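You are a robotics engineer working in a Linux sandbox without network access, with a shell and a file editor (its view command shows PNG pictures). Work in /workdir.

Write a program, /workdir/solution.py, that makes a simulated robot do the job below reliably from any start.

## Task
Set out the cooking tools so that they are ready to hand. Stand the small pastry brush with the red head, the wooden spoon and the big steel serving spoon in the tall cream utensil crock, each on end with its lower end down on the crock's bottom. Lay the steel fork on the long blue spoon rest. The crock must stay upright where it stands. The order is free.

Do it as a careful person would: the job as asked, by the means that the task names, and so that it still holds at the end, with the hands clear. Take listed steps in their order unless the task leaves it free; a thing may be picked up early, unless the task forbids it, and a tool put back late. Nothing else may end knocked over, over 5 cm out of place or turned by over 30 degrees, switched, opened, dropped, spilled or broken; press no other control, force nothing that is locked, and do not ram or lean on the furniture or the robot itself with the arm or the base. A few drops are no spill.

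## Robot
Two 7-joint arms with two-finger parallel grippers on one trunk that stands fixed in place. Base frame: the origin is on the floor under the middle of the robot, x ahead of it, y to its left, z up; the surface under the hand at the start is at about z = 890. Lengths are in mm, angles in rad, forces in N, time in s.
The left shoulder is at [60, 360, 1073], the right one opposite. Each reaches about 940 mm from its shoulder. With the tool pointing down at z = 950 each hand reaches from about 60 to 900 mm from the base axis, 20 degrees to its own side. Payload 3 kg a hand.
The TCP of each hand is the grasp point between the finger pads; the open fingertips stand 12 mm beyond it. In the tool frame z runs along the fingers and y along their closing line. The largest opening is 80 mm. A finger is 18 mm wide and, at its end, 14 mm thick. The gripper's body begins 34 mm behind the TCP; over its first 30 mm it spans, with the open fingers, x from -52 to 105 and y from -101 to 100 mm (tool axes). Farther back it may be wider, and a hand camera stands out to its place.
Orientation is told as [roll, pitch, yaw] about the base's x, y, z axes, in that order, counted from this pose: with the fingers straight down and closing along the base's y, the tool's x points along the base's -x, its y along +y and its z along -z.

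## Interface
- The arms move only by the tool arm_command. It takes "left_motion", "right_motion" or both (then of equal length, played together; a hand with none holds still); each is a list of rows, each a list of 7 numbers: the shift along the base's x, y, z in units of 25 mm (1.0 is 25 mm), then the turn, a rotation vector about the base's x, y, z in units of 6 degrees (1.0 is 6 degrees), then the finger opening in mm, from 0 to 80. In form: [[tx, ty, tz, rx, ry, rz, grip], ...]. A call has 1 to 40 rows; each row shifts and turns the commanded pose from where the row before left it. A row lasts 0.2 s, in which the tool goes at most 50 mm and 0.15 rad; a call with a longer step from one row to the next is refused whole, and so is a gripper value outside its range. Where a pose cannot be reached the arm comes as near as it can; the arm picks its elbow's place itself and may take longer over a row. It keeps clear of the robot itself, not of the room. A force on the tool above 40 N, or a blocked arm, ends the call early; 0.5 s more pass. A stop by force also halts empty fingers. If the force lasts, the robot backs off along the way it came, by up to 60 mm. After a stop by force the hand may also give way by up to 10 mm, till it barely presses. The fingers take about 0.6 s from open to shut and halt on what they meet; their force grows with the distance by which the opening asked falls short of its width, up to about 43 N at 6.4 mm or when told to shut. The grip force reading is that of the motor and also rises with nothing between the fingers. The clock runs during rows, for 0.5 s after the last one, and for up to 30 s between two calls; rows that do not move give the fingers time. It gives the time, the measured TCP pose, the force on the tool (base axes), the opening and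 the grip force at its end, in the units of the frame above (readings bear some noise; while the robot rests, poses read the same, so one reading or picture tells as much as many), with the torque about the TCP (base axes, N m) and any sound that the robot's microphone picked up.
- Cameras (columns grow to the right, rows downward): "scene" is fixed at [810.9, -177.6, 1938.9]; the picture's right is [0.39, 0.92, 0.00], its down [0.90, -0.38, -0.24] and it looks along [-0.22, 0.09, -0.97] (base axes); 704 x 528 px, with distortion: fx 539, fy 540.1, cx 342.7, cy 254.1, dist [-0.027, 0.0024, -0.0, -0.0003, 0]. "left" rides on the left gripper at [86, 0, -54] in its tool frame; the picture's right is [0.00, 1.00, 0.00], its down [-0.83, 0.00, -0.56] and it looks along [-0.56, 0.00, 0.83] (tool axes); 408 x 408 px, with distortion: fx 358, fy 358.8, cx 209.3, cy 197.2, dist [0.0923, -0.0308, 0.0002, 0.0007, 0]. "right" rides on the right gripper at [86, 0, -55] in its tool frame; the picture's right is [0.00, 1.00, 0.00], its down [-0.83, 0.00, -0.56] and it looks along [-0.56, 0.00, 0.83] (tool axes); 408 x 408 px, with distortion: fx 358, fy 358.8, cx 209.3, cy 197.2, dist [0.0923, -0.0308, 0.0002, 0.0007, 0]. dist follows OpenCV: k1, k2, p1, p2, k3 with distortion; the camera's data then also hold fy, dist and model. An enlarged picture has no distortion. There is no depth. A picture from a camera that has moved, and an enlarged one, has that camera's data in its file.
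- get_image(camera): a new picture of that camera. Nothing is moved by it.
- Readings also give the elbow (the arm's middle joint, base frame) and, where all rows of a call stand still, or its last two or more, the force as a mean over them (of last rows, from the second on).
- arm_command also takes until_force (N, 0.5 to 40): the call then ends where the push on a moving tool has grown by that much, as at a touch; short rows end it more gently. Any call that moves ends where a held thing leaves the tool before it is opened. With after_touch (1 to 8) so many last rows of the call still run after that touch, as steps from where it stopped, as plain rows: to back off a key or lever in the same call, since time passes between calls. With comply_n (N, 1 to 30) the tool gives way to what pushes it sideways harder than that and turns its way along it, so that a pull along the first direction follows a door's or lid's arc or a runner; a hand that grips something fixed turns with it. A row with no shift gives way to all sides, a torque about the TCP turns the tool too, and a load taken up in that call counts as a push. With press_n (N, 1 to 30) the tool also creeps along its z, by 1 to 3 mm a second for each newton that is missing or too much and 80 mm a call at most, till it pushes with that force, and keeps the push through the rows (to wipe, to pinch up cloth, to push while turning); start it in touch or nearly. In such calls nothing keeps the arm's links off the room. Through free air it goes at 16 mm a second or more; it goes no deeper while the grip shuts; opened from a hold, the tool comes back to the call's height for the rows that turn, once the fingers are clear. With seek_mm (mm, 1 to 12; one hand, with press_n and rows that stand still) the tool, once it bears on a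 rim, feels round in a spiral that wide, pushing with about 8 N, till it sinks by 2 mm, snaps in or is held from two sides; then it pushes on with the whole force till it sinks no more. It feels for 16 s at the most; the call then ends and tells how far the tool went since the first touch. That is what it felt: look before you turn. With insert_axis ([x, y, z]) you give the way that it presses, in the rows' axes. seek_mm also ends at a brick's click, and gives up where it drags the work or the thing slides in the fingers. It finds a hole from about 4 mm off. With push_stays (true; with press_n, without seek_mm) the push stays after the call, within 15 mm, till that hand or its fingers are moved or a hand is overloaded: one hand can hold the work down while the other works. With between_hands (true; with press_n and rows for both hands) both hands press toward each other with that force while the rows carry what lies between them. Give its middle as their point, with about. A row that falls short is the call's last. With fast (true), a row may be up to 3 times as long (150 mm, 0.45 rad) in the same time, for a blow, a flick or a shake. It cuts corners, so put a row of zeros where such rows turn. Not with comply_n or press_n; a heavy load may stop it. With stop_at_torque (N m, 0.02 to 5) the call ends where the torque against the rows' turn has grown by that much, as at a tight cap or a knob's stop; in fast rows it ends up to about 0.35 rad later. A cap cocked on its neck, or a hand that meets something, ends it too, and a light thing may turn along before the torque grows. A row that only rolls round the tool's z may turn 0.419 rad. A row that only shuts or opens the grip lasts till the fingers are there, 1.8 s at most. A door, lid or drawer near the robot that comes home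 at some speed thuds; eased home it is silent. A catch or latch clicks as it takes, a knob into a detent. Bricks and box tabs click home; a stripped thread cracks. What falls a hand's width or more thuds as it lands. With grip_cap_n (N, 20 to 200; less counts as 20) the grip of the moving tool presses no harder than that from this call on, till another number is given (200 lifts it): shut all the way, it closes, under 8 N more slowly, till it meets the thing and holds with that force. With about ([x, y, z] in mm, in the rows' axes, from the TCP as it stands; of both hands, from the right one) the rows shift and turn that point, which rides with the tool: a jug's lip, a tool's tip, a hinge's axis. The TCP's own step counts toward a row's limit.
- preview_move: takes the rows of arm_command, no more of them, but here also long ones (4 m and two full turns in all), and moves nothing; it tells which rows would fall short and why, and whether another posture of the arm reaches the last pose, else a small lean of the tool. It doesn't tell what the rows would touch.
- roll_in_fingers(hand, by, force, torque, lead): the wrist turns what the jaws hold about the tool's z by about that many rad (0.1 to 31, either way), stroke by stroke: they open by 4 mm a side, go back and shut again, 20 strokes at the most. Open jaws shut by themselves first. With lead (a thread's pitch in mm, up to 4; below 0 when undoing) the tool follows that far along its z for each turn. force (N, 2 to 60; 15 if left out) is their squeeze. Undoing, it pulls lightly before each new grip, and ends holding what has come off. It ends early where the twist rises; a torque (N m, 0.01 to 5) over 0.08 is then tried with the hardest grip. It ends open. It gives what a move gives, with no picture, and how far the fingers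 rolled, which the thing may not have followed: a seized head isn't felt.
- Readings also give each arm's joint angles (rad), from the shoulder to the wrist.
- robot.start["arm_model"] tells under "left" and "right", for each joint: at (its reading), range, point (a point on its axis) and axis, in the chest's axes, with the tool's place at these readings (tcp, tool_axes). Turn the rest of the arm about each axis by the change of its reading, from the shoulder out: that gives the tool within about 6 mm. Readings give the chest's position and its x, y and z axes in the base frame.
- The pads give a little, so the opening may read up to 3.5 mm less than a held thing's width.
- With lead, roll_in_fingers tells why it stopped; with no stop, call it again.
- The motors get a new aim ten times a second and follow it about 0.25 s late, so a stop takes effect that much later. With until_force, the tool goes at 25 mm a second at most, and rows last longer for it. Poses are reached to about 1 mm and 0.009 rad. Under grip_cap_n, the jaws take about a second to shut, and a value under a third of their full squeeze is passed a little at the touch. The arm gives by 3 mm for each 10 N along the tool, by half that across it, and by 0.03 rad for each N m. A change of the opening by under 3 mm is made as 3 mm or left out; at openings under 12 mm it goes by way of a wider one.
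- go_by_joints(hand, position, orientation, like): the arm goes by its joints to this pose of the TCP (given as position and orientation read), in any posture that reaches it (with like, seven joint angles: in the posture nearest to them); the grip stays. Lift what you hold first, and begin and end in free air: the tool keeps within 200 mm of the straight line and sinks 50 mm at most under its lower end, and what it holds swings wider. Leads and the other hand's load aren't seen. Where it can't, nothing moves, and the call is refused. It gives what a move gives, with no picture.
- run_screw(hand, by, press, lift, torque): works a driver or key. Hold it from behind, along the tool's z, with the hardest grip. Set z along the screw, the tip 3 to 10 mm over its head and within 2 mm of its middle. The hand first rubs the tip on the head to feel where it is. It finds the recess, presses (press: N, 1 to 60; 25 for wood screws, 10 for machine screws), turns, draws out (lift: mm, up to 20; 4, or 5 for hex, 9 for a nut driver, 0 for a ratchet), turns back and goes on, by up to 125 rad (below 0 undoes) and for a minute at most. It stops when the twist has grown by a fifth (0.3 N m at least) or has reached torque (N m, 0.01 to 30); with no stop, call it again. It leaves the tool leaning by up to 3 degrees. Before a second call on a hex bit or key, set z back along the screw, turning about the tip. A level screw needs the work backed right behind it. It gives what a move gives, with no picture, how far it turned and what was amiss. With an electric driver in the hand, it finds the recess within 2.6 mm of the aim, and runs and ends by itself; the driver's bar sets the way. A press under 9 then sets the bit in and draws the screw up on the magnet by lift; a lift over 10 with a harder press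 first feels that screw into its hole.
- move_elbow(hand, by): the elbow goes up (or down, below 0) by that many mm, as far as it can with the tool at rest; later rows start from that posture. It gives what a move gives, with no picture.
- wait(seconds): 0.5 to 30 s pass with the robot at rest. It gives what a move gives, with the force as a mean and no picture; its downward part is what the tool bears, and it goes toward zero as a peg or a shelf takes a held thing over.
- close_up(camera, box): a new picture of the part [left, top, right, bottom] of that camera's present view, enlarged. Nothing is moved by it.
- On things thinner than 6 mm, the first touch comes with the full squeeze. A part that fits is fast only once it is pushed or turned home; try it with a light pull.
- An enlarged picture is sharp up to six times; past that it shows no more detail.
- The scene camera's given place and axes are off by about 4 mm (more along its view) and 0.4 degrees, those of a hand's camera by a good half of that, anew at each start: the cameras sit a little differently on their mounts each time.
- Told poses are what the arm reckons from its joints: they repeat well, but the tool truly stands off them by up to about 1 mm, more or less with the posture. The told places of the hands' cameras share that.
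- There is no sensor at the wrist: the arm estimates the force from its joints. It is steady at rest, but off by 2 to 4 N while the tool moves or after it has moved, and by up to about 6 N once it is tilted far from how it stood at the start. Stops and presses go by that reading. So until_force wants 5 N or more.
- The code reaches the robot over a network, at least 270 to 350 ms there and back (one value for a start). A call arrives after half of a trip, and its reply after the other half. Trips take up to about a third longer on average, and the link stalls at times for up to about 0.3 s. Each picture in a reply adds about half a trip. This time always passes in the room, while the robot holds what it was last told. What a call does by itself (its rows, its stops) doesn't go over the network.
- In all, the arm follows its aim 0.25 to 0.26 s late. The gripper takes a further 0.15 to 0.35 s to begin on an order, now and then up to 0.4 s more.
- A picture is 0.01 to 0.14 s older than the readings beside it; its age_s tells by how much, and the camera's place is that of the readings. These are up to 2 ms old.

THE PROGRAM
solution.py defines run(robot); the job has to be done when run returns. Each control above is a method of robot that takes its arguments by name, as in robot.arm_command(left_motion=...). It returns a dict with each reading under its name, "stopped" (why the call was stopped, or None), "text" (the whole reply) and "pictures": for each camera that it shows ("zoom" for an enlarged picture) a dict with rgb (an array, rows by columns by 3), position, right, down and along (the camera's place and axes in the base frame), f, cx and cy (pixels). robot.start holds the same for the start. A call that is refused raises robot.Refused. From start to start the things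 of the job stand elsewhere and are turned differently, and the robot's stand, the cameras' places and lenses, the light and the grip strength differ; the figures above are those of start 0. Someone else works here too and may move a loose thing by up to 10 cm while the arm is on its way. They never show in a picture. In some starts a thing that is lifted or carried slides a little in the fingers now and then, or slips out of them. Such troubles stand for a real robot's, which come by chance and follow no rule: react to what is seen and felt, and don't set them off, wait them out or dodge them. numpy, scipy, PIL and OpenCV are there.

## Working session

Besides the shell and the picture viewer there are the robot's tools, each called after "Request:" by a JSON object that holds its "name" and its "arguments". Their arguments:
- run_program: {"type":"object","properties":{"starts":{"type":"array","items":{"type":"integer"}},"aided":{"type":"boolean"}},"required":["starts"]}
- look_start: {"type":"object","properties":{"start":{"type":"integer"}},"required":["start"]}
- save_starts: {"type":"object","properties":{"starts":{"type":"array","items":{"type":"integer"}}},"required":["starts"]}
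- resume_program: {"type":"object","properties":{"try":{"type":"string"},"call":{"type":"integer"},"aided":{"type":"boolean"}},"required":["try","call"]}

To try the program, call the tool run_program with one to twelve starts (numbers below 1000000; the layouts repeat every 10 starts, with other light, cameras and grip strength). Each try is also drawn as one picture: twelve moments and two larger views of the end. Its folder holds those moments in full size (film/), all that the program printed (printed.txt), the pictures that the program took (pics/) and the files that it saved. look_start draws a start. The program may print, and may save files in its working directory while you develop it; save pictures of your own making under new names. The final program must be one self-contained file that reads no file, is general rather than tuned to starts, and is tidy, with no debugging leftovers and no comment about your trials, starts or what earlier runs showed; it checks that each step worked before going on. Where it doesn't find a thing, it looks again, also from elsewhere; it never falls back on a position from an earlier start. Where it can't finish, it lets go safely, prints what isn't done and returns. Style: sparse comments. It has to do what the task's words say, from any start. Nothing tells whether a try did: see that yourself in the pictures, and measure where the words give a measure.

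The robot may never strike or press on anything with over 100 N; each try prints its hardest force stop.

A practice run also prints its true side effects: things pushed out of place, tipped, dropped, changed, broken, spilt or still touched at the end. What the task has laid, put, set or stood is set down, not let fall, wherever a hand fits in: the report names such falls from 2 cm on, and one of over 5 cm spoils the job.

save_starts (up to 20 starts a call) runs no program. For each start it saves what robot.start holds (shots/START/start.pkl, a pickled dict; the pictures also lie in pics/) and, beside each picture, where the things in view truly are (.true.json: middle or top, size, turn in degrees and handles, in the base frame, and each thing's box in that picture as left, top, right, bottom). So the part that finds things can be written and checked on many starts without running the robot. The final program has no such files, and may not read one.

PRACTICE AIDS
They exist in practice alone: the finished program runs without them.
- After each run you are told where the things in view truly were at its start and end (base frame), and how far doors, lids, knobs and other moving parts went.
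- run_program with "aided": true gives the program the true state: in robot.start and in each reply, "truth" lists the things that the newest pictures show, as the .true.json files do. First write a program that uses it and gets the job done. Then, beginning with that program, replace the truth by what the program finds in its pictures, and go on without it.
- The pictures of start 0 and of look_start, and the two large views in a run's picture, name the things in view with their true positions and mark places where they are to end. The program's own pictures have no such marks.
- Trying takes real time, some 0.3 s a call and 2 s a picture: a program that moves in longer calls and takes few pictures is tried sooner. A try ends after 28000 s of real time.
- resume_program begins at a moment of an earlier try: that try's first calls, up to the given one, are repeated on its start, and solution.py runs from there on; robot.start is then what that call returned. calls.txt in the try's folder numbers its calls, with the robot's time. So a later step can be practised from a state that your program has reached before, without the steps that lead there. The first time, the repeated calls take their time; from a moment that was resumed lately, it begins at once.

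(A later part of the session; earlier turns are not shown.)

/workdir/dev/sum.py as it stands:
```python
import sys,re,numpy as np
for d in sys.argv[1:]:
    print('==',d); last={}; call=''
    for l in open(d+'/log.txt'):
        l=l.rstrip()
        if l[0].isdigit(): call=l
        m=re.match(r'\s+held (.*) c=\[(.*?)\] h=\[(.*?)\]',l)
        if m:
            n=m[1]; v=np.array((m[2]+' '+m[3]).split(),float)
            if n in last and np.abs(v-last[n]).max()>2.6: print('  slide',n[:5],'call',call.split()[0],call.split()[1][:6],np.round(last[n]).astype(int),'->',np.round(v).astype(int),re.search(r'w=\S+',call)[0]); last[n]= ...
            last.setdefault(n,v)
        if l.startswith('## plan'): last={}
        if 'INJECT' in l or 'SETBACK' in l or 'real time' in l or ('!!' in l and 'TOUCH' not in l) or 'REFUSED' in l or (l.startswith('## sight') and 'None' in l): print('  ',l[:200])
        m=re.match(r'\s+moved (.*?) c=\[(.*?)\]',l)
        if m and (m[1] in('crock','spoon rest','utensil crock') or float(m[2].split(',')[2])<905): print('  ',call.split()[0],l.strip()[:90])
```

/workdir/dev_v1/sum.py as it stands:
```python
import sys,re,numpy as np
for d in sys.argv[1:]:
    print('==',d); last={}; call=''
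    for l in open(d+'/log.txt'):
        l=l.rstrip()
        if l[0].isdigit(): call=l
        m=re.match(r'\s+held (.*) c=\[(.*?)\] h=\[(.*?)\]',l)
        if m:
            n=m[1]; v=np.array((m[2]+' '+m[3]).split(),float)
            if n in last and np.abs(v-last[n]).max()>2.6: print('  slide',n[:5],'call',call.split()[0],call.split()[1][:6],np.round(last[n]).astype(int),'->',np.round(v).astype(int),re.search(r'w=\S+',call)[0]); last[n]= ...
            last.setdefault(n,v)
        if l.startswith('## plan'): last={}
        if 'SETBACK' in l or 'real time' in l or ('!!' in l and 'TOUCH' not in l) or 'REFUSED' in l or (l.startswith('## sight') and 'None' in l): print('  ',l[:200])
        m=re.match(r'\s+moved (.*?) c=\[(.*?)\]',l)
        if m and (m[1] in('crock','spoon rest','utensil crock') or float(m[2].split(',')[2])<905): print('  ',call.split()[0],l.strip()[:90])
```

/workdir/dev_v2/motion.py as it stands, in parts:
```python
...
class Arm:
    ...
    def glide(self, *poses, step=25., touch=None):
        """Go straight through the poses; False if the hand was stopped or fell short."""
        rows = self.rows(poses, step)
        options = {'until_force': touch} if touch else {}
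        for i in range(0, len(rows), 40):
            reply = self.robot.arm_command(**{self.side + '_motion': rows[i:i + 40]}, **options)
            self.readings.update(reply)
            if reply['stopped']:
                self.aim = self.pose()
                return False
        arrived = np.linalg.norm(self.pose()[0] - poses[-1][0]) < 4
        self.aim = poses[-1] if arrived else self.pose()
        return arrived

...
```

Request:
{"name": "run_program", "arguments": {"starts": [40,41,42,43,44,45,46,47,48,49], "aided": true}}

```text
start 40: the program ran to its end; ended at 352 s after 188 calls; force stops 0; side effects: none; picture: runs/010_start40/film.png
truly, at the start (base frame, mm): pastry brush middle [568.0, 36.0, 896.0], turned -179.0 degrees; crock top [770.0, 40.0, 900.0], turned -90.0 degrees; wooden spoon middle [624.0, -176.0, 898.0], turned 93.0 degrees; serving spoon middle [499.0, 346.0, 901.0], turned 90.0 degrees; fork middle [465.0, -124.0, 901.0], turned -140.0 degrees; spoon rest middle [821.0, -148.0, 904.0], turned -123.0 degrees; utensil crock middle [770.0, 40.0, 970.0], turned -90.0 degrees; courgette slice middle [782.0, 262.0, 906.0], turned -90.0 degrees; courgette slice middle [789.0, 250.0, 906.0], turned -90.0 degrees; courgette slice middle [775.0, 275.0, 902.0], turned -90.0 degrees; courgette slice middle [795.0, 237.0, 906.0], turned -90.0 degrees; courgette slice middle [776.0, 344.0, 906.0], turned -90.0 degrees; plastic board middle [800.0, 290.0, 895.0], turned -88.0 degrees; courgette slice middle [772.0, 357.0, 905.0], turned -90.0 degrees; courgette slice middle [769.0, 371.0, 905.0], turned -90.0 degrees; courgette slice middle [765.0, 385.0, 902.0], turned -90.0 degrees
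truly, at the end (base frame, mm): pastry brush middle [777.0, 41.0, 989.0], turned 1.0 degrees; wooden spoon middle [796.0, 68.0, 1023.0], turned -2.0 degrees; serving spoon middle [788.0, 21.0, 1021.0], turned 13.0 degrees; fork middle [818.0, -149.0, 911.0], turned -125.0 degrees; spoon rest middle [821.0, -148.0, 904.0], turned -123.0 degrees
truly, parts that move: kitchen scale tare button slides from 0 (shut) to 2 (open) mm: -0 at the start, -0 to -0 on the way, -0 at the end
serving spoon - it slipped out of the fingers
serving spoon - it slipped out of the fingers

start 41: the program ran to its end; ended at 691 s after 364 calls; force stops 0; side effects: wooden spoon was dropped, not set down; fork was dropped, not set down; picture: runs/010_start41/film.png
truly, at the start (base frame, mm): pastry brush middle [420.0, 253.0, 896.0], turned 102.0 degrees; crock top [884.0, -9.0, 900.0], turned -116.0 degrees; wooden spoon middle [487.0, 25.0, 898.0], turned -179.0 degrees; serving spoon middle [576.0, 225.0, 901.0], turned -82.0 degrees; fork middle [474.0, -183.0, 901.0], turned -135.0 degrees; spoon rest middle [677.0, -114.0, 904.0], turned -142.0 degrees; courgette slice middle [775.0, 275.0, 902.0], turned -90.0 degrees; courgette slice middle [782.0, 262.0, 906.0], turned -90.0 degrees; courgette slice middle [789.0, 250.0, 906.0], turned -90.0 degrees; courgette slice middle [776.0, 344.0, 906.0], turned -90.0 degrees; courgette slice middle [772.0, 357.0, 905.0], turned -90.0 degrees; courgette slice middle [769.0, 371.0, 905.0], turned -90.0 degrees; courgette slice middle [795.0, 237.0, 906.0], turned -90.0 degrees; courgette slice middle [765.0, 385.0, 902.0], turned -90.0 degrees; plastic board middle [800.0, 290.0, 895.0], turned -88.0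 degrees; courgette slice middle [841.0, 307.0, 906.0], turned -89.0 degrees
truly, at the end (base frame, mm): pastry brush middle [873.0, -2.0, 989.0], turned -160.0 degrees; crock top [884.0, -10.0, 900.0], turned -117.0 degrees; wooden spoon middle [969.0, 136.0, 905.0], turned 3.0 degrees; serving spoon middle [909.0, -22.0, 1008.0], turned -19.0 degrees; fork middle [679.0, -113.0, 904.0], turned -143.0 degrees; spoon rest middle [677.0, -114.0, 904.0], turned -142.0 degrees
truly, parts that move: kitchen scale tare button slides from 0 (shut) to 2 (open) mm: -0 at the start, -0 to -0 on the way, -0 at the end; top drawer unit drawer slides from 0 (shut) to 475 (open) mm: 0 at the start, 0 to 0 on the way, 0 at the end
fork - it has been moved
fork - it slipped out of the fingers
fork - it slipped out of the fingers
pastry brush - it slipped out of the fingers
pastry brush - the pastry brush is nowhere to be seen
wooden spoon - it slipped out of the fingers
wooden spoon - neither hand can get at it
wooden spoon - neither hand can get at it
wooden spoon - neither hand can get at it
serving spoon - it has swung in the fingers
serving spoon - it slipped out of the fingers
wooden spoon - neither hand can get at it
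wooden spoon - neither hand can get at it
wooden spoon - neither hand can get at it
Not done: pastry brush, wooden spoon

start 42: the program ran to its end; ended at 430 s after 233 calls; force stops 0; side effects: none; picture: runs/010_start42/film.png
truly, at the start (base frame, mm): pastry brush middle [572.0, 224.0, 896.0], turned -97.0 degrees; crock top [878.0, -9.0, 900.0], turned 97.0 degrees; wooden spoon middle [550.0, -50.0, 898.0], turned 0.0 degrees; serving spoon middle [436.0, 125.0, 901.0], turned 89.0 degrees; fork middle [429.0, -209.0, 901.0], turned -120.0 degrees; spoon rest middle [664.0, -200.0, 904.0], turned -88.0 degrees; courgette slice middle [775.0, 275.0, 902.0], turned -90.0 degrees; courgette slice middle [782.0, 263.0, 906.0], turned -90.0 degrees; courgette slice middle [789.0, 250.0, 906.0], turned -90.0 degrees; courgette slice middle [795.0, 237.0, 906.0], turned -90.0 degrees; courgette slice middle [776.0, 344.0, 906.0], turned -90.0 degrees; courgette slice middle [772.0, 358.0, 905.0], turned -90.0 degrees; courgette slice middle [768.0, 371.0, 905.0], turned -90.0 degrees; courgette slice middle [765.0, 385.0, 902.0], turned -90.0 degrees; plastic board middle [800.0, 290.0, 895.0], turned -88.0 degrees
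truly, at the end (base frame, mm): pastry brush middle [894.0, -7.0, 992.0], turned -18.0 degrees; crock top [878.0, -9.0, 900.0], turned 97.0 degrees; wooden spoon middle [906.0, 11.0, 1021.0], turned -5.0 degrees; serving spoon middle [898.0, -33.0, 1009.0], turned -30.0 degrees; fork middle [661.0, -204.0, 911.0], turned -87.0 degrees; spoon rest middle [664.0, -200.0, 904.0], turned -88.0 degrees
truly, parts that move: kitchen scale tare button slides from 0 (shut) to 2 (open) mm: -0 at the start, -0 to -0 on the way, -0 at the end
fork - it has been moved
wooden spoon - it has swung in the fingers
serving spoon - it slipped out of the fingers

start 43: the program ran to its end; ended at 246 s after 125 calls; force stops 0; side effects: none; picture: runs/010_start43/film.png
truly, at the start (base frame, mm): pastry brush middle [572.0, 33.0, 896.0], turned -7.0 degrees; crock top [807.0, 45.0, 900.0], turned -81.0 degrees; wooden spoon middle [550.0, -50.0, 898.0], turned 0.0 degrees; serving spoon middle [521.0, 291.0, 901.0], turned 46.0 degrees; fork middle [604.0, -224.0, 901.0], turned 161.0 degrees; spoon rest middle [777.0, -146.0, 904.0], turned -81.0 degrees; courgette slice middle [775.0, 275.0, 902.0], turned -90.0 degrees; courgette slice middle [782.0, 262.0, 906.0], turned -90.0 degrees; courgette slice middle [789.0, 250.0, 906.0], turned -90.0 degrees; courgette slice middle [795.0, 237.0, 906.0], turned -90.0 degrees; courgette slice middle [776.0, 344.0, 906.0], turned -90.0 degrees; courgette slice middle [772.0, 357.0, 905.0], turned -90.0 degrees; courgette slice middle [769.0, 371.0, 905.0], turned -90.0 degrees; courgette slice middle [765.0, 385.0, 902.0], turned -90.0 degrees; plastic board middle [800.0, 290.0, 895.0], turned -88.0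 degrees; courgette slice middle [841.0, 307.0, 906.0], turned -89.0 degrees
truly, at the end (base frame, mm): pastry brush middle [823.0, 46.0, 993.0], turned 16.0 degrees; wooden spoon middle [823.0, 62.0, 1026.0], turned 0.0 degrees; serving spoon middle [833.0, 27.0, 1009.0], turned -15.0 degrees; fork middle [775.0, -148.0, 911.0], turned -80.0 degrees; spoon rest middle [777.0, -146.0, 904.0], turned -81.0 degrees
truly, parts that move: kitchen scale tare button slides from 0 (shut) to 2 (open) mm: -0 at the start, -0 to -0 on the way, -0 at the end

start 44: the program ran to its end; ended at 432 s after 243 calls; force stops 0; side effects: none; picture: runs/010_start44/film.png
truly, at the start (base frame, mm): pastry brush middle [414.0, 158.0, 896.0], turned -139.0 degrees; crock top [808.0, 18.0, 900.0], turned 30.0 degrees; wooden spoon middle [567.0, -42.0, 898.0], turned 178.0 degrees; serving spoon middle [384.0, 393.0, 901.0], turned 109.0 degrees; fork middle [510.0, -184.0, 901.0], turned 177.0 degrees; spoon rest middle [758.0, -165.0, 904.0], turned -159.0 degrees; courgette slice middle [725.0, 325.0, 902.0], turned -90.0 degrees; courgette slice middle [732.0, 312.0, 906.0], turned -90.0 degrees; courgette slice middle [739.0, 300.0, 906.0], turned -90.0 degrees; courgette slice middle [746.0, 287.0, 906.0], turned -90.0 degrees; courgette slice middle [726.0, 394.0, 906.0], turned -90.0 degrees; courgette slice middle [722.0, 407.0, 905.0], turned -90.0 degrees; courgette slice middle [719.0, 421.0, 905.0], turned -90.0 degrees; courgette slice middle [715.0, 435.0, 902.0], turned -90.0 degrees; plastic board middle [750.0, 340.0, 895.0], turned -88.0 degrees; courgette slice middle [791.0, 357.0, 906.0], turned -89.0 degrees
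truly, at the end (base frame, mm): pastry brush middle [816.0, 25.0, 989.0], turned 4.0 degrees; crock top [809.0, 23.0, 900.0], turned 36.0 degrees; wooden spoon middle [834.0, 52.0, 1023.0], turned 3.0 degrees; serving spoon middle [833.0, -3.0, 1015.0], turned -4.0 degrees; fork middle [730.0, -185.0, 916.0], turned -158.0 degrees; spoon rest middle [759.0, -168.0, 904.0], turned -156.0 degrees
truly, parts that move: kitchen scale tare button slides from 0 (shut) to 2 (open) mm: -0 at the start, -0 to -0 on the way, -0 at the end
fork - it has been moved
fork - it has been moved
fork - neither hand can get at it
wooden spoon - it has been moved
fork - neither hand can get at it
fork - neither hand can get at it
fork - neither hand can get at it
Not done: fork

start 45: the program ran to its end; ended at 276 s after 128 calls; force stops 0; side effects: none; picture: runs/010_start45/film.png
truly, at the start (base frame, mm): pastry brush middle [477.0, 249.0, 896.0], turned -164.0 degrees; crock top [770.0, 90.0, 900.0], turned -90.0 degrees; wooden spoon middle [550.0, 0.0, 898.0], turned 0.0 degrees; serving spoon middle [546.0, 437.0, 901.0], turned 122.0 degrees; fork middle [435.0, -134.0, 901.0], turned -115.0 degrees; spoon rest middle [850.0, -71.0, 904.0], turned -4.0 degrees; utensil crock middle [770.0, 90.0, 970.0], turned -90.0 degrees; courgette slice middle [775.0, 325.0, 902.0], turned -90.0 degrees; courgette slice middle [782.0, 313.0, 906.0], turned -90.0 degrees; courgette slice middle [789.0, 300.0, 906.0], turned -90.0 degrees; courgette slice middle [776.0, 394.0, 906.0], turned -90.0 degrees; courgette slice middle [772.0, 408.0, 905.0], turned -90.0 degrees; courgette slice middle [795.0, 287.0, 906.0], turned -90.0 degrees; courgette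 slice middle [768.0, 421.0, 905.0], turned -90.0 degrees; courgette slice middle [765.0, 435.0, 902.0], turned -90.0 degrees; plastic board middle [800.0, 340.0, 895.0], turned -88.0 degrees
truly, at the end (base frame, mm): pastry brush middle [785.0, 94.0, 993.0], turned 15.0 degrees; crock top [770.0, 90.0, 900.0], turned -90.0 degrees; wooden spoon middle [787.0, 119.0, 1028.0], turned 1.0 degrees; serving spoon middle [796.0, 70.0, 1010.0], turned -11.0 degrees; fork middle [849.0, -70.0, 911.0], turned -3.0 degrees; spoon rest middle [850.0, -71.0, 904.0], turned -4.0 degrees
truly, parts that move: kitchen scale tare button slides from 0 (shut) to 2 (open) mm: -0 at the start, -0 to -0 on the way, -0 at the end; crockery cupboard door turns from 0 (shut) to 100 (open) degrees: 0 at the start, 0 to 0 on the way, 0 at the end

start 46: the program ran to its end; ended at 403 s after 206 calls; force stops 0; side effects: none; picture: runs/010_start46/film.png
truly, at the start (base frame, mm): pastry brush middle [501.0, 78.0, 896.0], turned 18.0 degrees; crock top [720.0, -10.0, 900.0], turned -90.0 degrees; wooden spoon middle [500.0, -100.0, 898.0], turned 0.0 degrees; serving spoon middle [493.0, 248.0, 901.0], turned -25.0 degrees; fork middle [524.0, -259.0, 901.0], turned 164.0 degrees; spoon rest middle [800.0, -170.0, 904.0], turned -159.0 degrees; courgette slice middle [732.0, 212.0, 906.0], turned -90.0 degrees; courgette slice middle [739.0, 200.0, 906.0], turned -90.0 degrees; courgette slice middle [745.0, 187.0, 906.0], turned -90.0 degrees; courgette slice middle [725.0, 225.0, 902.0], turned -90.0 degrees; utensil crock middle [720.0, -10.0, 970.0], turned -90.0 degrees; plastic board middle [750.0, 240.0, 895.0], turned -88.0 degrees; courgette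 slice middle [726.0, 294.0, 906.0], turned -90.0 degrees; courgette slice middle [722.0, 307.0, 905.0], turned -90.0 degrees; courgette slice middle [791.0, 257.0, 906.0], turned -89.0 degrees; courgette slice middle [719.0, 321.0, 905.0], turned -90.0 degrees
truly, at the end (base frame, mm): pastry brush middle [728.0, -9.0, 989.0], turned 18.0 degrees; crock top [720.0, -10.0, 900.0], turned -90.0 degrees; wooden spoon middle [734.0, -6.0, 1026.0], turned -7.0 degrees; serving spoon middle [749.0, -35.0, 1015.0], turned 8.0 degrees; fork middle [801.0, -168.0, 911.0], turned -159.0 degrees; spoon rest middle [800.0, -170.0, 904.0], turned -159.0 degrees; whisk middle [470.0, 900.0, 917.0], turned 0.0 degrees; courgette slice middle [672.0, 571.0, 932.0], turned 167.0 degrees
truly, parts that move: kitchen scale tare button slides from 0 (shut) to 2 (open) mm: -0 at the start, -0 to -0 on the way, -0 at the end
fork - it has been moved

start 47: the program ran to its end; ended at 378 s after 205 calls; force stops 0; side effects: none; picture: runs/010_start47/film.png
truly, at the start (base frame, mm): pastry brush middle [383.0, 73.0, 896.0], turned 108.0 degrees; crock top [837.0, -53.0, 900.0], turned 179.0 degrees; wooden spoon middle [569.0, -82.0, 898.0], turned 90.0 degrees; serving spoon middle [390.0, 355.0, 901.0], turned 69.0 degrees; fork middle [426.0, -194.0, 901.0], turned 25.0 degrees; spoon rest middle [769.0, -203.0, 904.0], turned -173.0 degrees; courgette slice middle [732.0, 262.0, 906.0], turned -90.0 degrees; courgette slice middle [739.0, 250.0, 906.0], turned -90.0 degrees; courgette slice middle [725.0, 275.0, 902.0], turned -90.0 degrees; courgette slice middle [745.0, 237.0, 906.0], turned -90.0 degrees; plastic board middle [750.0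, 290.0, 895.0], turned -88.0 degrees; courgette slice middle [726.0, 344.0, 906.0], turned -90.0 degrees; courgette slice middle [722.0, 357.0, 905.0], turned -90.0 degrees; courgette slice middle [719.0, 371.0, 905.0], turned -90.0 degrees; courgette slice middle [715.0, 385.0, 902.0], turned -90.0 degrees; utensil crock middle [837.0, -53.0, 970.0], turned 179.0 degrees
truly, at the end (base frame, mm): pastry brush middle [864.0, -37.0, 995.0], turned 19.0 degrees; crock top [846.0, -45.0, 900.0], turned -161.0 degrees; wooden spoon middle [860.0, -12.0, 1022.0], turned 22.0 degrees; serving spoon middle [874.0, -59.0, 1009.0], turned -7.0 degrees; fork middle [772.0, -199.0, 911.0], turned -175.0 degrees; spoon rest middle [769.0, -203.0, 904.0], turned -173.0 degrees; courgette slice middle [672.0, 621.0, 932.0], turned 167.0 degrees; whisk middle [470.0, 950.0, 917.0], turned 0.0 degrees
truly, parts that move: kitchen scale tare button slides from 0 (shut) to 2 (open) mm: -0 at the start, -0 to -0 on the way, -0 at the end
fork - it slipped out of the fingers
fork - it slipped out of the fingers
pastry brush - it has been moved

start 48: the program ran to its end; ended at 407 s after 217 calls; force stops 0; side effects: none; picture: runs/010_start48/film.png
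truly, at the start (base frame, mm): pastry brush middle [501.0, 84.0, 896.0], turned -103.0 degrees; crock top [825.0, -43.0, 900.0], turned 123.0 degrees; wooden spoon middle [550.0, -100.0, 898.0], turned 0.0 degrees; serving spoon middle [501.0, 282.0, 901.0], turned 16.0 degrees; fork middle [501.0, -274.0, 901.0], turned 20.0 degrees; spoon rest middle [813.0, -244.0, 904.0], turned 87.0 degrees; courgette slice middle [782.0, 212.0, 906.0], turned -90.0 degrees; courgette slice middle [775.0, 225.0, 902.0], turned -90.0 degrees; courgette slice middle [789.0, 200.0, 906.0], turned -90.0 degrees; courgette slice middle [795.0, 187.0, 906.0], turned -90.0 degrees; courgette slice middle [776.0, 294.0, 906.0], turned -90.0 degrees; courgette slice middle [772.0, 307.0, 905.0], turned -90.0 degrees; plastic board middle [800.0, 240.0, 895.0], turned -88.0 degrees; courgette slice middle [769.0, 321.0, 905.0], turned -90.0 degrees; courgette slice middle [765.0, 335.0, 902.0], turned -90.0 degrees; utensil crock middle [825.0, -43.0, 970.0], turned 123.0 degrees
truly, at the end (base frame, mm): pastry brush middle [832.0, -44.0, 989.0], turned -14.0 degrees; wooden spoon middle [856.0, -24.0, 1022.0], turned -12.0 degrees; serving spoon middle [839.0, -76.0, 1014.0], turned -22.0 degrees; fork middle [802.0, -238.0, 911.0], turned 85.0 degrees; spoon rest middle [808.0, -244.0, 904.0], turned 88.0 degrees
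truly, parts that move: kitchen scale tare button slides from 0 (shut) to 2 (open) mm: -0 at the start, -0 to -0 on the way, -0 at the end
pastry brush - it has been moved

start 49: the program ran to its end; ended at 443 s after 234 calls; force stops 0; side effects: none; picture: runs/010_start49/film.png
truly, at the start (base frame, mm): pastry brush middle [633.0, 155.0, 896.0], turned -77.0 degrees; wooden spoon middle [610.0, -106.0, 898.0], turned -5.0 degrees; serving spoon middle [480.0, 219.0, 901.0], turned -121.0 degrees; fork middle [544.0, -185.0, 901.0], turned 172.0 degrees; spoon rest middle [877.0, -58.0, 904.0], turned -5.0 degrees; courgette slice middle [782.0, 312.0, 906.0], turned -90.0 degrees; courgette slice middle [775.0, 325.0, 902.0], turned -90.0 degrees; courgette slice middle [789.0, 300.0, 906.0], turned -90.0 degrees; courgette slice middle [796.0, 287.0, 906.0], turned -90.0 degrees; utensil crock middle [790.0, 95.0, 970.0], turned -14.0 degrees; courgette slice middle [776.0, 394.0, 906.0], turned -90.0 degrees; courgette slice middle [772.0, 407.0, 905.0], turned -90.0 degrees; plastic board middle [800.0, 340.0, 895.0], turned -88.0 degrees; courgette slice middle [769.0, 421.0, 905.0], turned -90.0 degrees; courgette slice middle [765.0, 435.0, 902.0], turned -90.0 degrees; courgette slice middle [841.0, 357.0, 906.0], turned -89.0 degrees
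truly, at the end (base frame, mm): pastry brush middle [797.0, 99.0, 989.0], turned 1.0 degrees; wooden spoon middle [815.0, 125.0, 1023.0], turned 1.0 degrees; serving spoon middle [812.0, 70.0, 1014.0], turned -8.0 degrees; fork middle [873.0, -59.0, 911.0], turned -3.0 degrees; spoon rest middle [877.0, -61.0, 904.0], turned -4.0 degrees
truly, parts that move: kitchen scale tare button slides from 0 (shut) to 2 (open) mm: -0 at the start, -0 to -0 on the way, -0 at the end; crockery cupboard door turns from 0 (shut) to 100 (open) degrees: 0 at the start, 0 to 0 on the way, 0 at the end
pastry brush - it has been moved
serving spoon - it slipped out of the fingers
serving spoon - it slipped out of the fingers
serving spoon - it slipped out of the fingers
```

```bash
cd /workdir; python3 dev/sum.py runs/010_start41 | grep -v -E 'real time|REFUSED|sight' | cut -c1-150 | sed 's/the commanded.*//; s/arm_command//; s/F=\[.*\]//'; grep -E '^## (plan|put|stood|standing|on rest)' runs/010_start41/log.txt | cut -c1-110
```

```text
== runs/010_start41
   25 moved fork c=[517.0, -150.0, 901.0] yaw=-135.0 tilt=0 z=[890.0, 912.0] h=[[536.0, -130.0, 
   ## SETBACK fork it has been moved
   ## INJECT flip fork
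  slide fork call 48 go_by_ [  0  -1   5 -27  -1  10] -> [ -3   0   5 -30   0   9] w=5.9
   49 moved fork c=[508.0, -51.0, 901.0] yaw=-166.0 tilt=0 z=[890.0, 912.0] h=[[535.0, -44.0, 89
   ## SETBACK fork it slipped out of the fingers
   ## INJECT flip fork
  slide fork call 71 go_by_ [ -3  -1   5 -31  -1   1] -> [ -6   0   5 -33   0   2] w=5.9
   72 moved fork c=[576.0, 58.0, 892.0] yaw=162.0 tilt=175 z=[872.0, 912.0] h=[[603.0, 49.0, 893
   ## SETBACK fork it slipped out of the fingers
   91 moved wooden spoon c=[487.0, 22.0, 898.0] yaw=-179.0 tilt=13 z=[885.0, 911.0] h=[[542.0, 2
  slide fork call 100 arm_co [ -8   0  11 -32  -1  -3] -> [ -7   0  11 -33   0   0] w=5.9
   101 moved fork c=[680.0, -113.0, 903.0] yaw=-143.0 tilt=170 z=[877.0, 929.0] h=[[701.0, -96.0,
   116  l t=224.1 p=[404.2, 338.1, 965.9] w=0.0  !! stopped in row 5 (left hand): the held thing left the tool; the comma
   116 moved pastry brush c=[421.0, 256.0, 896.0] yaw=102.0 tilt=0 z=[890.0, 901.0] h=[[429.0, 21
   ## SETBACK pastry brush it slipped out of the fingers
  slide pastr call 136 go_by_ [ 70   0  52 103   1  73] -> [ 68   0  58 100   0  80] w=35.0
   ## SETBACK pastry brush the pastry brush is nowhere to be seen
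  slide woode call 221 arm_co [40  0 23 92  1 44] -> [41  0 26 94  0 43] w=9.2
   227  l t=450.8 p=[880.5, 30.6, 1260.5] w=0.0  !! heard: thud | stopped in row 15 (left hand): the held thing left the
   ## SETBACK wooden spoon it slipped out of the fingers
   ## SETBACK wooden spoon neither hand can get at it
   ## SETBACK wooden spoon neither hand can get at it
   ## SETBACK wooden spoon neither hand can get at it
  slide pastr call 270 arm_co [ 99   3  44 130  12  64] -> [108   2  48 139  11  68] w=9.2
  slide pastr call 271 arm_co [108   2  48 139  11  68] -> [ 99   4  44 130  13  64] w=9.2
  slide servi call 273 go_by_ [35  0 24 69  0 38] -> [30  0 26 65  1 41] w=8.9
  slide servi call 278 arm_co [30  0 26 65  1 41] -> [37 -1 11 75 -1 14] w=8.6
   ## SETBACK serving spoon it has swung in the fingers
   281 go_by_joints l t=546.1 p=[583.3, 184.1, 1002.9] w=0.0  dq=0.04 !! stopped (left hand): the held thing left the tool; the comma
   281 moved serving spoon c=[585.0, 235.0, 901.0] yaw=-86.0 tilt=14 z=[883.0, 920.0] h=[[583.0, 
   300  r t=582.4 p=[589.0, 198.5, 954.6] w=0.0  !! stopped in row 4 (right hand): the held thing left the tool; the com
   300 moved serving spoon c=[581.0, 234.0, 901.0] yaw=-82.0 tilt=1 z=[889.0, 912.0] h=[[576.0, 2
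   ## SETBACK serving spoon it slipped out of the fingers
   ## SETBACK wooden spoon neither hand can get at it
   ## SETBACK wooden spoon neither hand can get at it
   ## SETBACK wooden spoon neither hand can get at it
## plan fork left 103 0 15 0.11 0.02 spoon rest
## plan fork right 103 196 0 0.20 0.00 spoon rest
## plan fork right 103 196 15 0.30 0.00 spoon rest
## plan fork right 103 196 28 1.37 0.00 spoon rest
## on rest -6.00 -1.92 -0.45 0.78
## plan pastry brush left 186 0 20 1.67 2.18 crock
## on rest -3.77 -2.08 -1.05 0.83
## plan pastry brush left 186 0 30 1.17 3.02 crock
## put [ 0.97 -0.26  0.  ] 0 5 3.02 pivot -2.00
## stood 3.69
## standing pastry brush 0.23 [896.6 -10.3 985. ]
## standing pastry brush 0.23 [895.7  -0.4 987.4]
## on rest -3.78 -2.38 -1.15 0.82
## standing pastry brush 0.18 [885.5   1.  982.9]
## standing pastry brush 0.26 [884.6   1.6 988.2]
## on rest -3.77 -2.08 -1.05 0.83
## plan wooden spoon left 183 0 20 0.42 2.03 crock
## put [1. 0. 0.] 24 16 2.03 pivot 0.00
## stood 26.16
## on rest -3.78 -2.38 -1.15 0.83
## on rest -3.78 -2.38 -1.15 0.85
## on rest -3.78 -2.38 -1.15 0.84
## on rest -3.78 -2.38 -1.15 0.83
## plan serving spoon left 172 0 20 0.41 4.19 crock
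## put [ 0.97 -0.26  0.  ] -24 5 4.19 pivot 8.00
## stood 34.95
## put [ 0.87 -0.5   0.  ] -32.40 5 4.87 pivot 22.00
## on rest -3.77 -2.08 -1.05 0.83
## plan serving spoon right 172 0 20 1.69 3.25 crock
## on rest -3.77 -2.08 -1.15 0.82
## plan serving spoon left 172 0 20 0.41 4.20 crock
## put [ 0.97 -0.26  0.  ] -24 5 4.20 pivot 8.00
## stood 3.95
## standing serving spoon 0.43 [ 897.6  -21.2 1019.1]
## standing pastry brush 0.05 [919.3 -18.3 996.4]
## on rest -3.77 -2.08 -1.05 0.83
## on rest -3.77 -2.08 -1.05 0.83
## on rest -3.77 -2.08 -1.05 0.82
## on rest -3.77 -2.08 -1.15 0.83
## on rest -3.77 -2.08 -1.05 0.81
```

View /workdir/runs/010_start41/film.png

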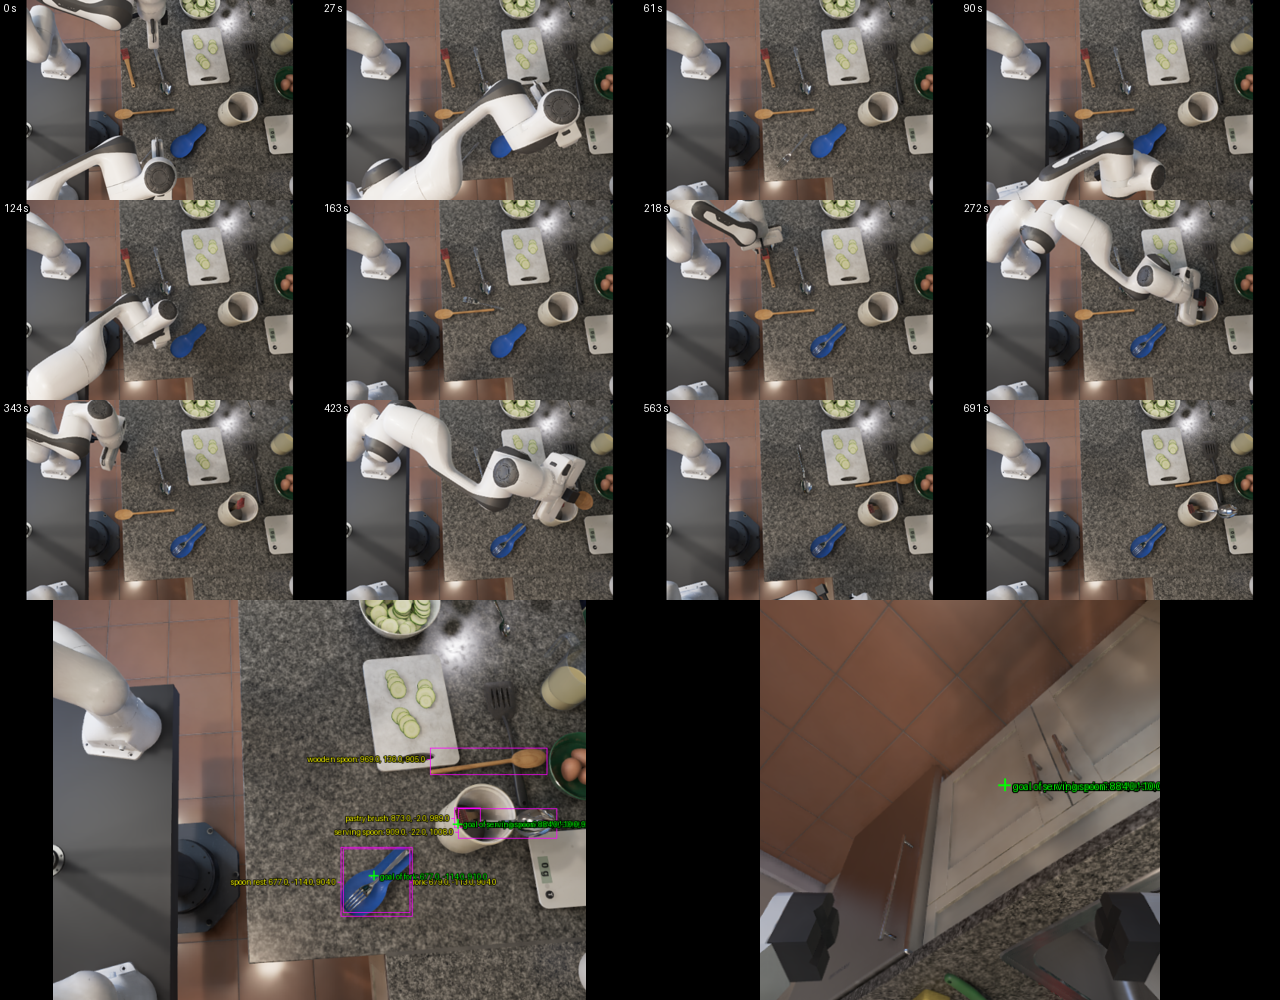

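```bash
cd /workdir && sed -n '/^13[5-9] /,/^147 /p' runs/010_start41/log.txt | cut -c1-140 | head -32; echo ...; sed -n '/^219 /,/^229 /p' runs/010_start41/log.txt | cut -c1-150;  echo ...; sed -n '/^268 /,/^281 /p' runs/010_start41/log.txt | cut -c1-150
```

```text
135 close_up scene
## crock ([-0.1  0.3  0. ] 0.75)
136 go_by_joints l t=262.0 p=[844.4, 134.9, 1290.7] w=35.0 F=[0.5, 0.7, 0.1] dq=0.02
      held pastry brush c=[67.9 -0.  57.7] h=[99.8  0.1 79.6] foot=1108.0
137 go_by_joints l t=264.1 p=[878.1, -5.8, 1262.7] w=35.0 F=[0.3, 0.5, -0.2] dq=0.44
      held pastry brush c=[67.6 -0.3 57.7] h=[99.1  0.3 79. ] foot=1072.0
138 get_image left
## put [ 0.97 -0.26  0.  ] 0 5 3.02 pivot -2.00
139 arm_command l t=272.3 p=[858.4, 0.9, 1103.9] w=35.0 F=[-0.4, -0.2, 0.7]
      held pastry brush c=[67.2 -0.1 57.6] h=[99.5 -0.  79.4] foot=913.0
140 arm_command l t=274.9 p=[858.4, 1.3, 1091.1] w=35.0 F=[0.4, 0.3, 0.6] !! stopped in row 9 (left hand): TOUCH
      held pastry brush c=[67.5  0.5 57.5] h=[98.8 -0.4 78.9] foot=900.0
## stood 3.69
141 close_up scene
## crock ([-0.5  0.2  0. ] 0.50)
142 arm_command l t=277.0 p=[859.5, 1.1, 1091.9] w=35.0 F=[0.2, 0.9, -0.3]
      held pastry brush c=[67.4 -0.6 57.2] h=[99.5 -0.5 79.3] foot=901.0
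143 arm_command l t=278.9 p=[859.5, 1.0, 1092.0] w=52.1 F=[0.2, 0.8, 0.0]
      moved pastry brush c=[866.0, -2.0, 1003.0] yaw=-67.0 tilt=90 z=[900.0, 1106.0] h=[[867.0, -2.0, 965.0]]
144 arm_command l t=282.1 p=[752.9, 29.0, 1151.5] w=52.1 F=[0.6, -0.9, -1.4]
      moved pastry brush c=[867.0, -2.0, 1003.0] yaw=-15.0 tilt=90 z=[900.0, 1106.0] h=[[867.0, -2.0, 965.0]]
145 arm_command l t=284.0 p=[752.9, 29.0, 1151.9] w=79.9 F=[0.3, -0.9, -1.5]
146 go_by_joints l t=286.8 p=[756.1, 34.4, 1214.6] w=79.9 F=[0.2, 0.3, 0.1] dq=0.03
147 get_image left
...
219 arm_command l t=434.1 p=[891.8, 18.1, 1114.7] w=9.6 F=[-0.2, 0.4, -0.5]
      moved pastry brush c=[868.0, 0.0, 1003.0] yaw=43.0 tilt=89 z=[900.0, 1107.0] h=[[868.0, 0.0, 965.0]]
      held wooden spoon c=[40.4  0.  25.4] h=[91.8  0.2 45.9] foot=929.0
220 arm_command l t=436.2 p=[892.3, 17.2, 1105.4] w=9.6 F=[0.1, -0.2, 0.2] !! stopped in row 6 (left hand): TOUCH
      moved pastry brush c=[867.0, -2.0, 1003.0] yaw=-9.0 tilt=90 z=[900.0, 1106.0] h=[[867.0, -2.0, 965.0]]
      held wooden spoon c=[40.3 -0.3 25.1] h=[91.5  0.6 46. ] foot=920.0
## stood 26.16
221 arm_command l t=439.6 p=[890.8, 19.5, 1258.6] w=9.2 F=[1.5, -1.1, -0.4]
      moved pastry brush c=[862.0, -24.0, 1001.0] yaw=-102.0 tilt=89 z=[896.0, 1106.0] h=[[864.0, -16.0, 963.0]]
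      held wooden spoon c=[41.3 -0.3 26.3] h=[94.1 -0.1 43.4] foot=1071.0
222 go_by_joints l t=441.7 p=[700.2, 21.8, 1248.0] w=9.2 F=[0.2, 0.7, -0.5] dq=0.01
      held wooden spoon c=[40.8 -0.2 26.2] h=[94.1 -0.9 43.8] foot=1103.0
223 go_by_joints l t=443.6 p=[689.8, -34.6, 1252.0] w=9.2 F=[0.5, 0.3, -0.6] dq=0.02
      held wooden spoon c=[40.6 -0.7 26.4] h=[93.5  0.3 44.3] foot=1134.0
224 get_image left
## sight crock ([ 4.1 -3.   0. ] 0.00 0.60 True)
225 go_by_joints l t=446.6 p=[630.5, 2.7, 1252.3] w=9.2 F=[0.2, -0.1, -0.2] dq=0.05
      held wooden spoon c=[41.5 -0.3 26.4] h=[93.8 -0.1 43.5] foot=1134.0
226 go_by_joints REFUSED it found no way there; nothing moved
227 arm_command l t=450.8 p=[880.5, 30.6, 1260.5] w=0.0 F=[-0.3, -0.3, 0.0] !! heard: thud | stopped in row 15 (left hand): the held thing left the to
      moved wooden spoon c=[969.0, 136.0, 905.0] yaw=3.0 tilt=170 z=[882.0, 929.0] h=[[913.0, 133.0, 902.0]]
## SETBACK wooden spoon it slipped out of the fingers
228 arm_command l t=452.9 p=[880.5, 30.6, 1260.5] w=79.9 F=[-0.6, -0.6, 0.3]
229 go_by_joints l t=455.8 p=[722.2, 548.4, 1281.3] w=79.9 F=[-0.4, -0.6, 0.9] dq=0.03
...
268 get_image left
## put [ 0.97 -0.26  0.  ] -24 5 4.19 pivot 8.00
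269 arm_command l t=522.3 p=[867.0, -26.9, 1108.8] w=9.2 F=[0.4, -0.4, 0.2] !! stopped in row 31 (left hand): TOUCH
      held pastry brush c=[99.2  3.3 43.7] h=[130.4  12.1  63.6] foot=897.0
      held serving spoon c=[35.  -0.9 25.1] h=[69.8 -0.2 38.8] foot=932.0
270 arm_command l t=523.4 p=[868.1, -26.3, 1118.5] w=9.2 F=[-0.6, -0.2, -0.3]
      held pastry brush c=[108.    2.5  47.8] h=[139.3  11.3  67.7] foot=897.0
      held serving spoon c=[34.3 -0.3 25.6] h=[69.5 -0.8 38.7] foot=941.0
271 arm_command l t=525.3 p=[866.8, -26.9, 1108.4] w=9.2 F=[0.9, -0.1, 1.2] !! stopped in row 5 (left hand): TOUCH
      held pastry brush c=[98.6  3.9 44. ] h=[129.7  12.9  63.9] foot=897.0
      held serving spoon c=[34.5 -0.6 25.1] h=[69.1 -0.7 39.2] foot=931.0
## stood 34.95
272 arm_command l t=528.6 p=[885.4, -33.0, 1248.3] w=8.9 F=[0.7, -0.9, -0.1]
      held serving spoon c=[32.7  0.5 24.5] h=[67.4  0.2 37.9] foot=1074.0
273 go_by_joints l t=531.1 p=[699.2, -2.7, 1246.3] w=8.9 F=[0.0, 0.4, 0.0] dq=0.05
      moved pastry brush c=[874.0, -11.0, 989.0] yaw=-148.0 tilt=121 z=[898.0, 1081.0] h=[[892.0, 0.0, 957.0]]
      held serving spoon c=[30.5  0.3 26.3] h=[64.8  1.1 41.4] foot=1098.0
274 go_by_joints l t=533.0 p=[693.8, -37.1, 1252.3] w=8.9 F=[-0.2, -0.8, -0.6] dq=0.06
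      held serving spoon c=[30.9  0.6 26.2] h=[64.8  0.9 41.9] foot=1126.0
275 get_image left
## sight crock ([ 0.  -0.4  0. ] 0.00 0.65 True)
276 go_by_joints l t=536.0 p=[633.9, -0.6, 1252.3] w=8.9 F=[0.3, -1.0, -1.0] dq=0.05
      held serving spoon c=[30.   0.6 26.4] h=[65.1  1.4 41.8] foot=1126.0
277 go_by_joints REFUSED it found no way there; nothing moved
278 arm_command l t=540.4 p=[875.1, -38.8, 1248.8] w=8.6 F=[-0.5, -1.0, -0.9]
      moved pastry brush c=[871.0, -2.0, 990.0] yaw=-159.0 tilt=120 z=[897.0, 1083.0] h=[[890.0, 5.0, 957.0]]
      held serving spoon c=[36.7 -0.7 11.2] h=[74.6 -1.1 14. ] foot=1084.0
279 get_image left
## put [ 0.87 -0.5   0.  ] -32.40 5 4.87 pivot 22.00
## SETBACK serving spoon it has swung in the fingers
280 go_by_joints l t=542.9 p=[811.8, -8.4, 1320.1] w=8.6 F=[0.3, 0.0, -1.8] dq=0.01
      held serving spoon c=[36.8 -0.8 11.8] h=[74.1 -1.7 13.4] foot=1155.0
281 go_by_joints l t=546.1 p=[583.3, 184.1, 1002.9] w=0.0 F=[0.4, 1.1, 1.0] dq=0.04 !! stopped (left hand): the held thing left the tool; the commande
```

```bash
cd /workdir && for s in 40 42 49 47; do echo == $s; grep -E 'INJECT|SETBACK|^## (plan|width|put|stood|sight (serv|fork|wood)|standing serv|on rest)|moved.*tilt=1[0-9][0-9].*z=\[8[5-8]' runs/010_start$s/log.txt | awk '/INJECT/{f=1} f' | cut -c1-100 | uniq | head -22; done
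```

```text
== 40
## INJECT flip serving spoon
## SETBACK serving spoon it slipped out of the fingers
## on rest -3.39 -3.91 -1.70 0.88
## sight serving spoon ([-1.13 -1.71  0.  ] 111.75 0.78 False)
## plan serving spoon left 172 0 20 0.42 2.36 crock
## width 9.00 7.62
## INJECT flip serving spoon
## SETBACK serving spoon it slipped out of the fingers
## on rest -3.39 -3.91 -1.70 0.88
## sight serving spoon ([-1.16  5.73  0.  ] 85.25 0.65 True)
## plan serving spoon left 172 0 30 0.02 2.18 crock
## width 9.60 7.62
## put [1. 0. 0.] -24 16 2.18 pivot 0.00
## stood 7.38
## standing serving spoon 0.48 [ 783.8   25.5 1017.9]
## on rest -3.39 -3.91 -1.70 0.88
== 42
## INJECT flip wooden spoon
      moved wooden spoon c=[561.0, 4.0, 973.0] yaw=-15.0 tilt=124 z=[873.0, 1073.0] h=[[517.0, 14.0,
      moved wooden spoon c=[573.0, 1.0, 1013.0] yaw=-14.0 tilt=110 z=[880.0, 1146.0] h=[[546.0, 7.0,
## put [ 0.97 -0.26  0.  ] 24 16 1.96 pivot 12.00
## stood 34.86
## put [1. 0. 0.] 32.40 16 2.45 pivot -12.00
## stood 23.16
## put [ 0.87 -0.5   0.  ] 12.00 5 5.10 pivot 30.00
## SETBACK wooden spoon it has swung in the fingers
## on rest 2.41 -2.59 1.30 0.91
## sight wooden spoon ([0.01 0.23 0.  ] -2.55 0.90 False)
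## plan wooden spoon left 183 0 30 0.01 2.96 crock
## width 9.70 11.00
## put [ 0.97 -0.26  0.  ] 24 10 2.96 pivot 2.00
## stood 3.26
## sight serving spoon ([0.6 4.  0. ] 89.70 0.73 False)
## plan serving spoon right 172 0 20 0.41 2.96 crock
## width 8.70 7.62
## INJECT flip serving spoon
## SETBACK serving spoon it slipped out of the fingers
## on rest 2.41 -2.59 1.30 0.91
## sight serving spoon ([-0.14  2.9   0.  ] 66.95 0.56 True)
== 49
## INJECT (stale pastry brush) (20 20 0)
## put [1. 0. 0.] 0 22 0.50 pivot 4.00
## stood 3.44
## sight wooden spoon ([-2.92  3.7   0.  ] -4.95 0.90 False)
## plan wooden spoon right 183 0 20 0.40 1.85 crock
## width 9.90 11.00
## put [1. 0. 0.] 24 16 1.85 pivot 0.00
## stood -1.74
## sight serving spoon ([0.51 0.86 0.  ] -120.75 0.79 False)
## plan serving spoon left 172 0 30 0.01 2.28 crock
## width 9.30 7.62
## INJECT flip serving spoon
## SETBACK serving spoon it slipped out of the fingers
## on rest 3.65 -0.46 -0.25 0.89
## sight serving spoon ([-3.23  2.56  0.  ] -154.50 0.69 False)
## plan serving spoon right 172 0 30 0.06 2.87 crock
## width 8.70 7.62
## INJECT flip serving spoon
## SETBACK serving spoon it slipped out of the fingers
## on rest 3.65 -0.46 -0.25 0.89
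## sight serving spoon ([-5.82 -1.5   0.  ] -131.55 0.66 False)
## plan serving spoon left 172 0 20 0.42 2.31 crock
== 47
## INJECT flip fork
## SETBACK fork it slipped out of the fingers
## sight fork ([2.29 0.55 0.  ] 34.80 0.82 True)
## sight fork ([-1.05 -0.25  0.  ] 34.95 0.75 False)
## plan fork right 60 0 0 1.15 1.04 None
## width 8.30 8.33
## INJECT flip fork
## SETBACK fork it slipped out of the fingers
## sight fork ([0.56 0.83 0.  ] 57.45 0.70 True)
## plan fork right 103 0 28 0.31 0.03 spoon rest
## width 6.40 4.60
## sight fork ([ 3.   3.6 11. ] -174.75 0.87 True)
## on rest -3.47 -3.16 -2.15 0.87
## plan pastry brush right 186 0 30 0.01 0.55 crock
## SETBACK pastry brush it has been moved
## on rest -8.53 -3.30 -3.20 0.92
## plan pastry brush right 186 0 30 0.01 0.55 crock
## width 35.00 36.04
## put [1. 0. 0.] 0 22 0.55 pivot 4.00
## stood 4.34
## sight wooden spoon ([-1.59  0.59  0.  ] 88.80 0.91 False)
## plan wooden spoon right 183 0 30 0.01 0.99 crock
```

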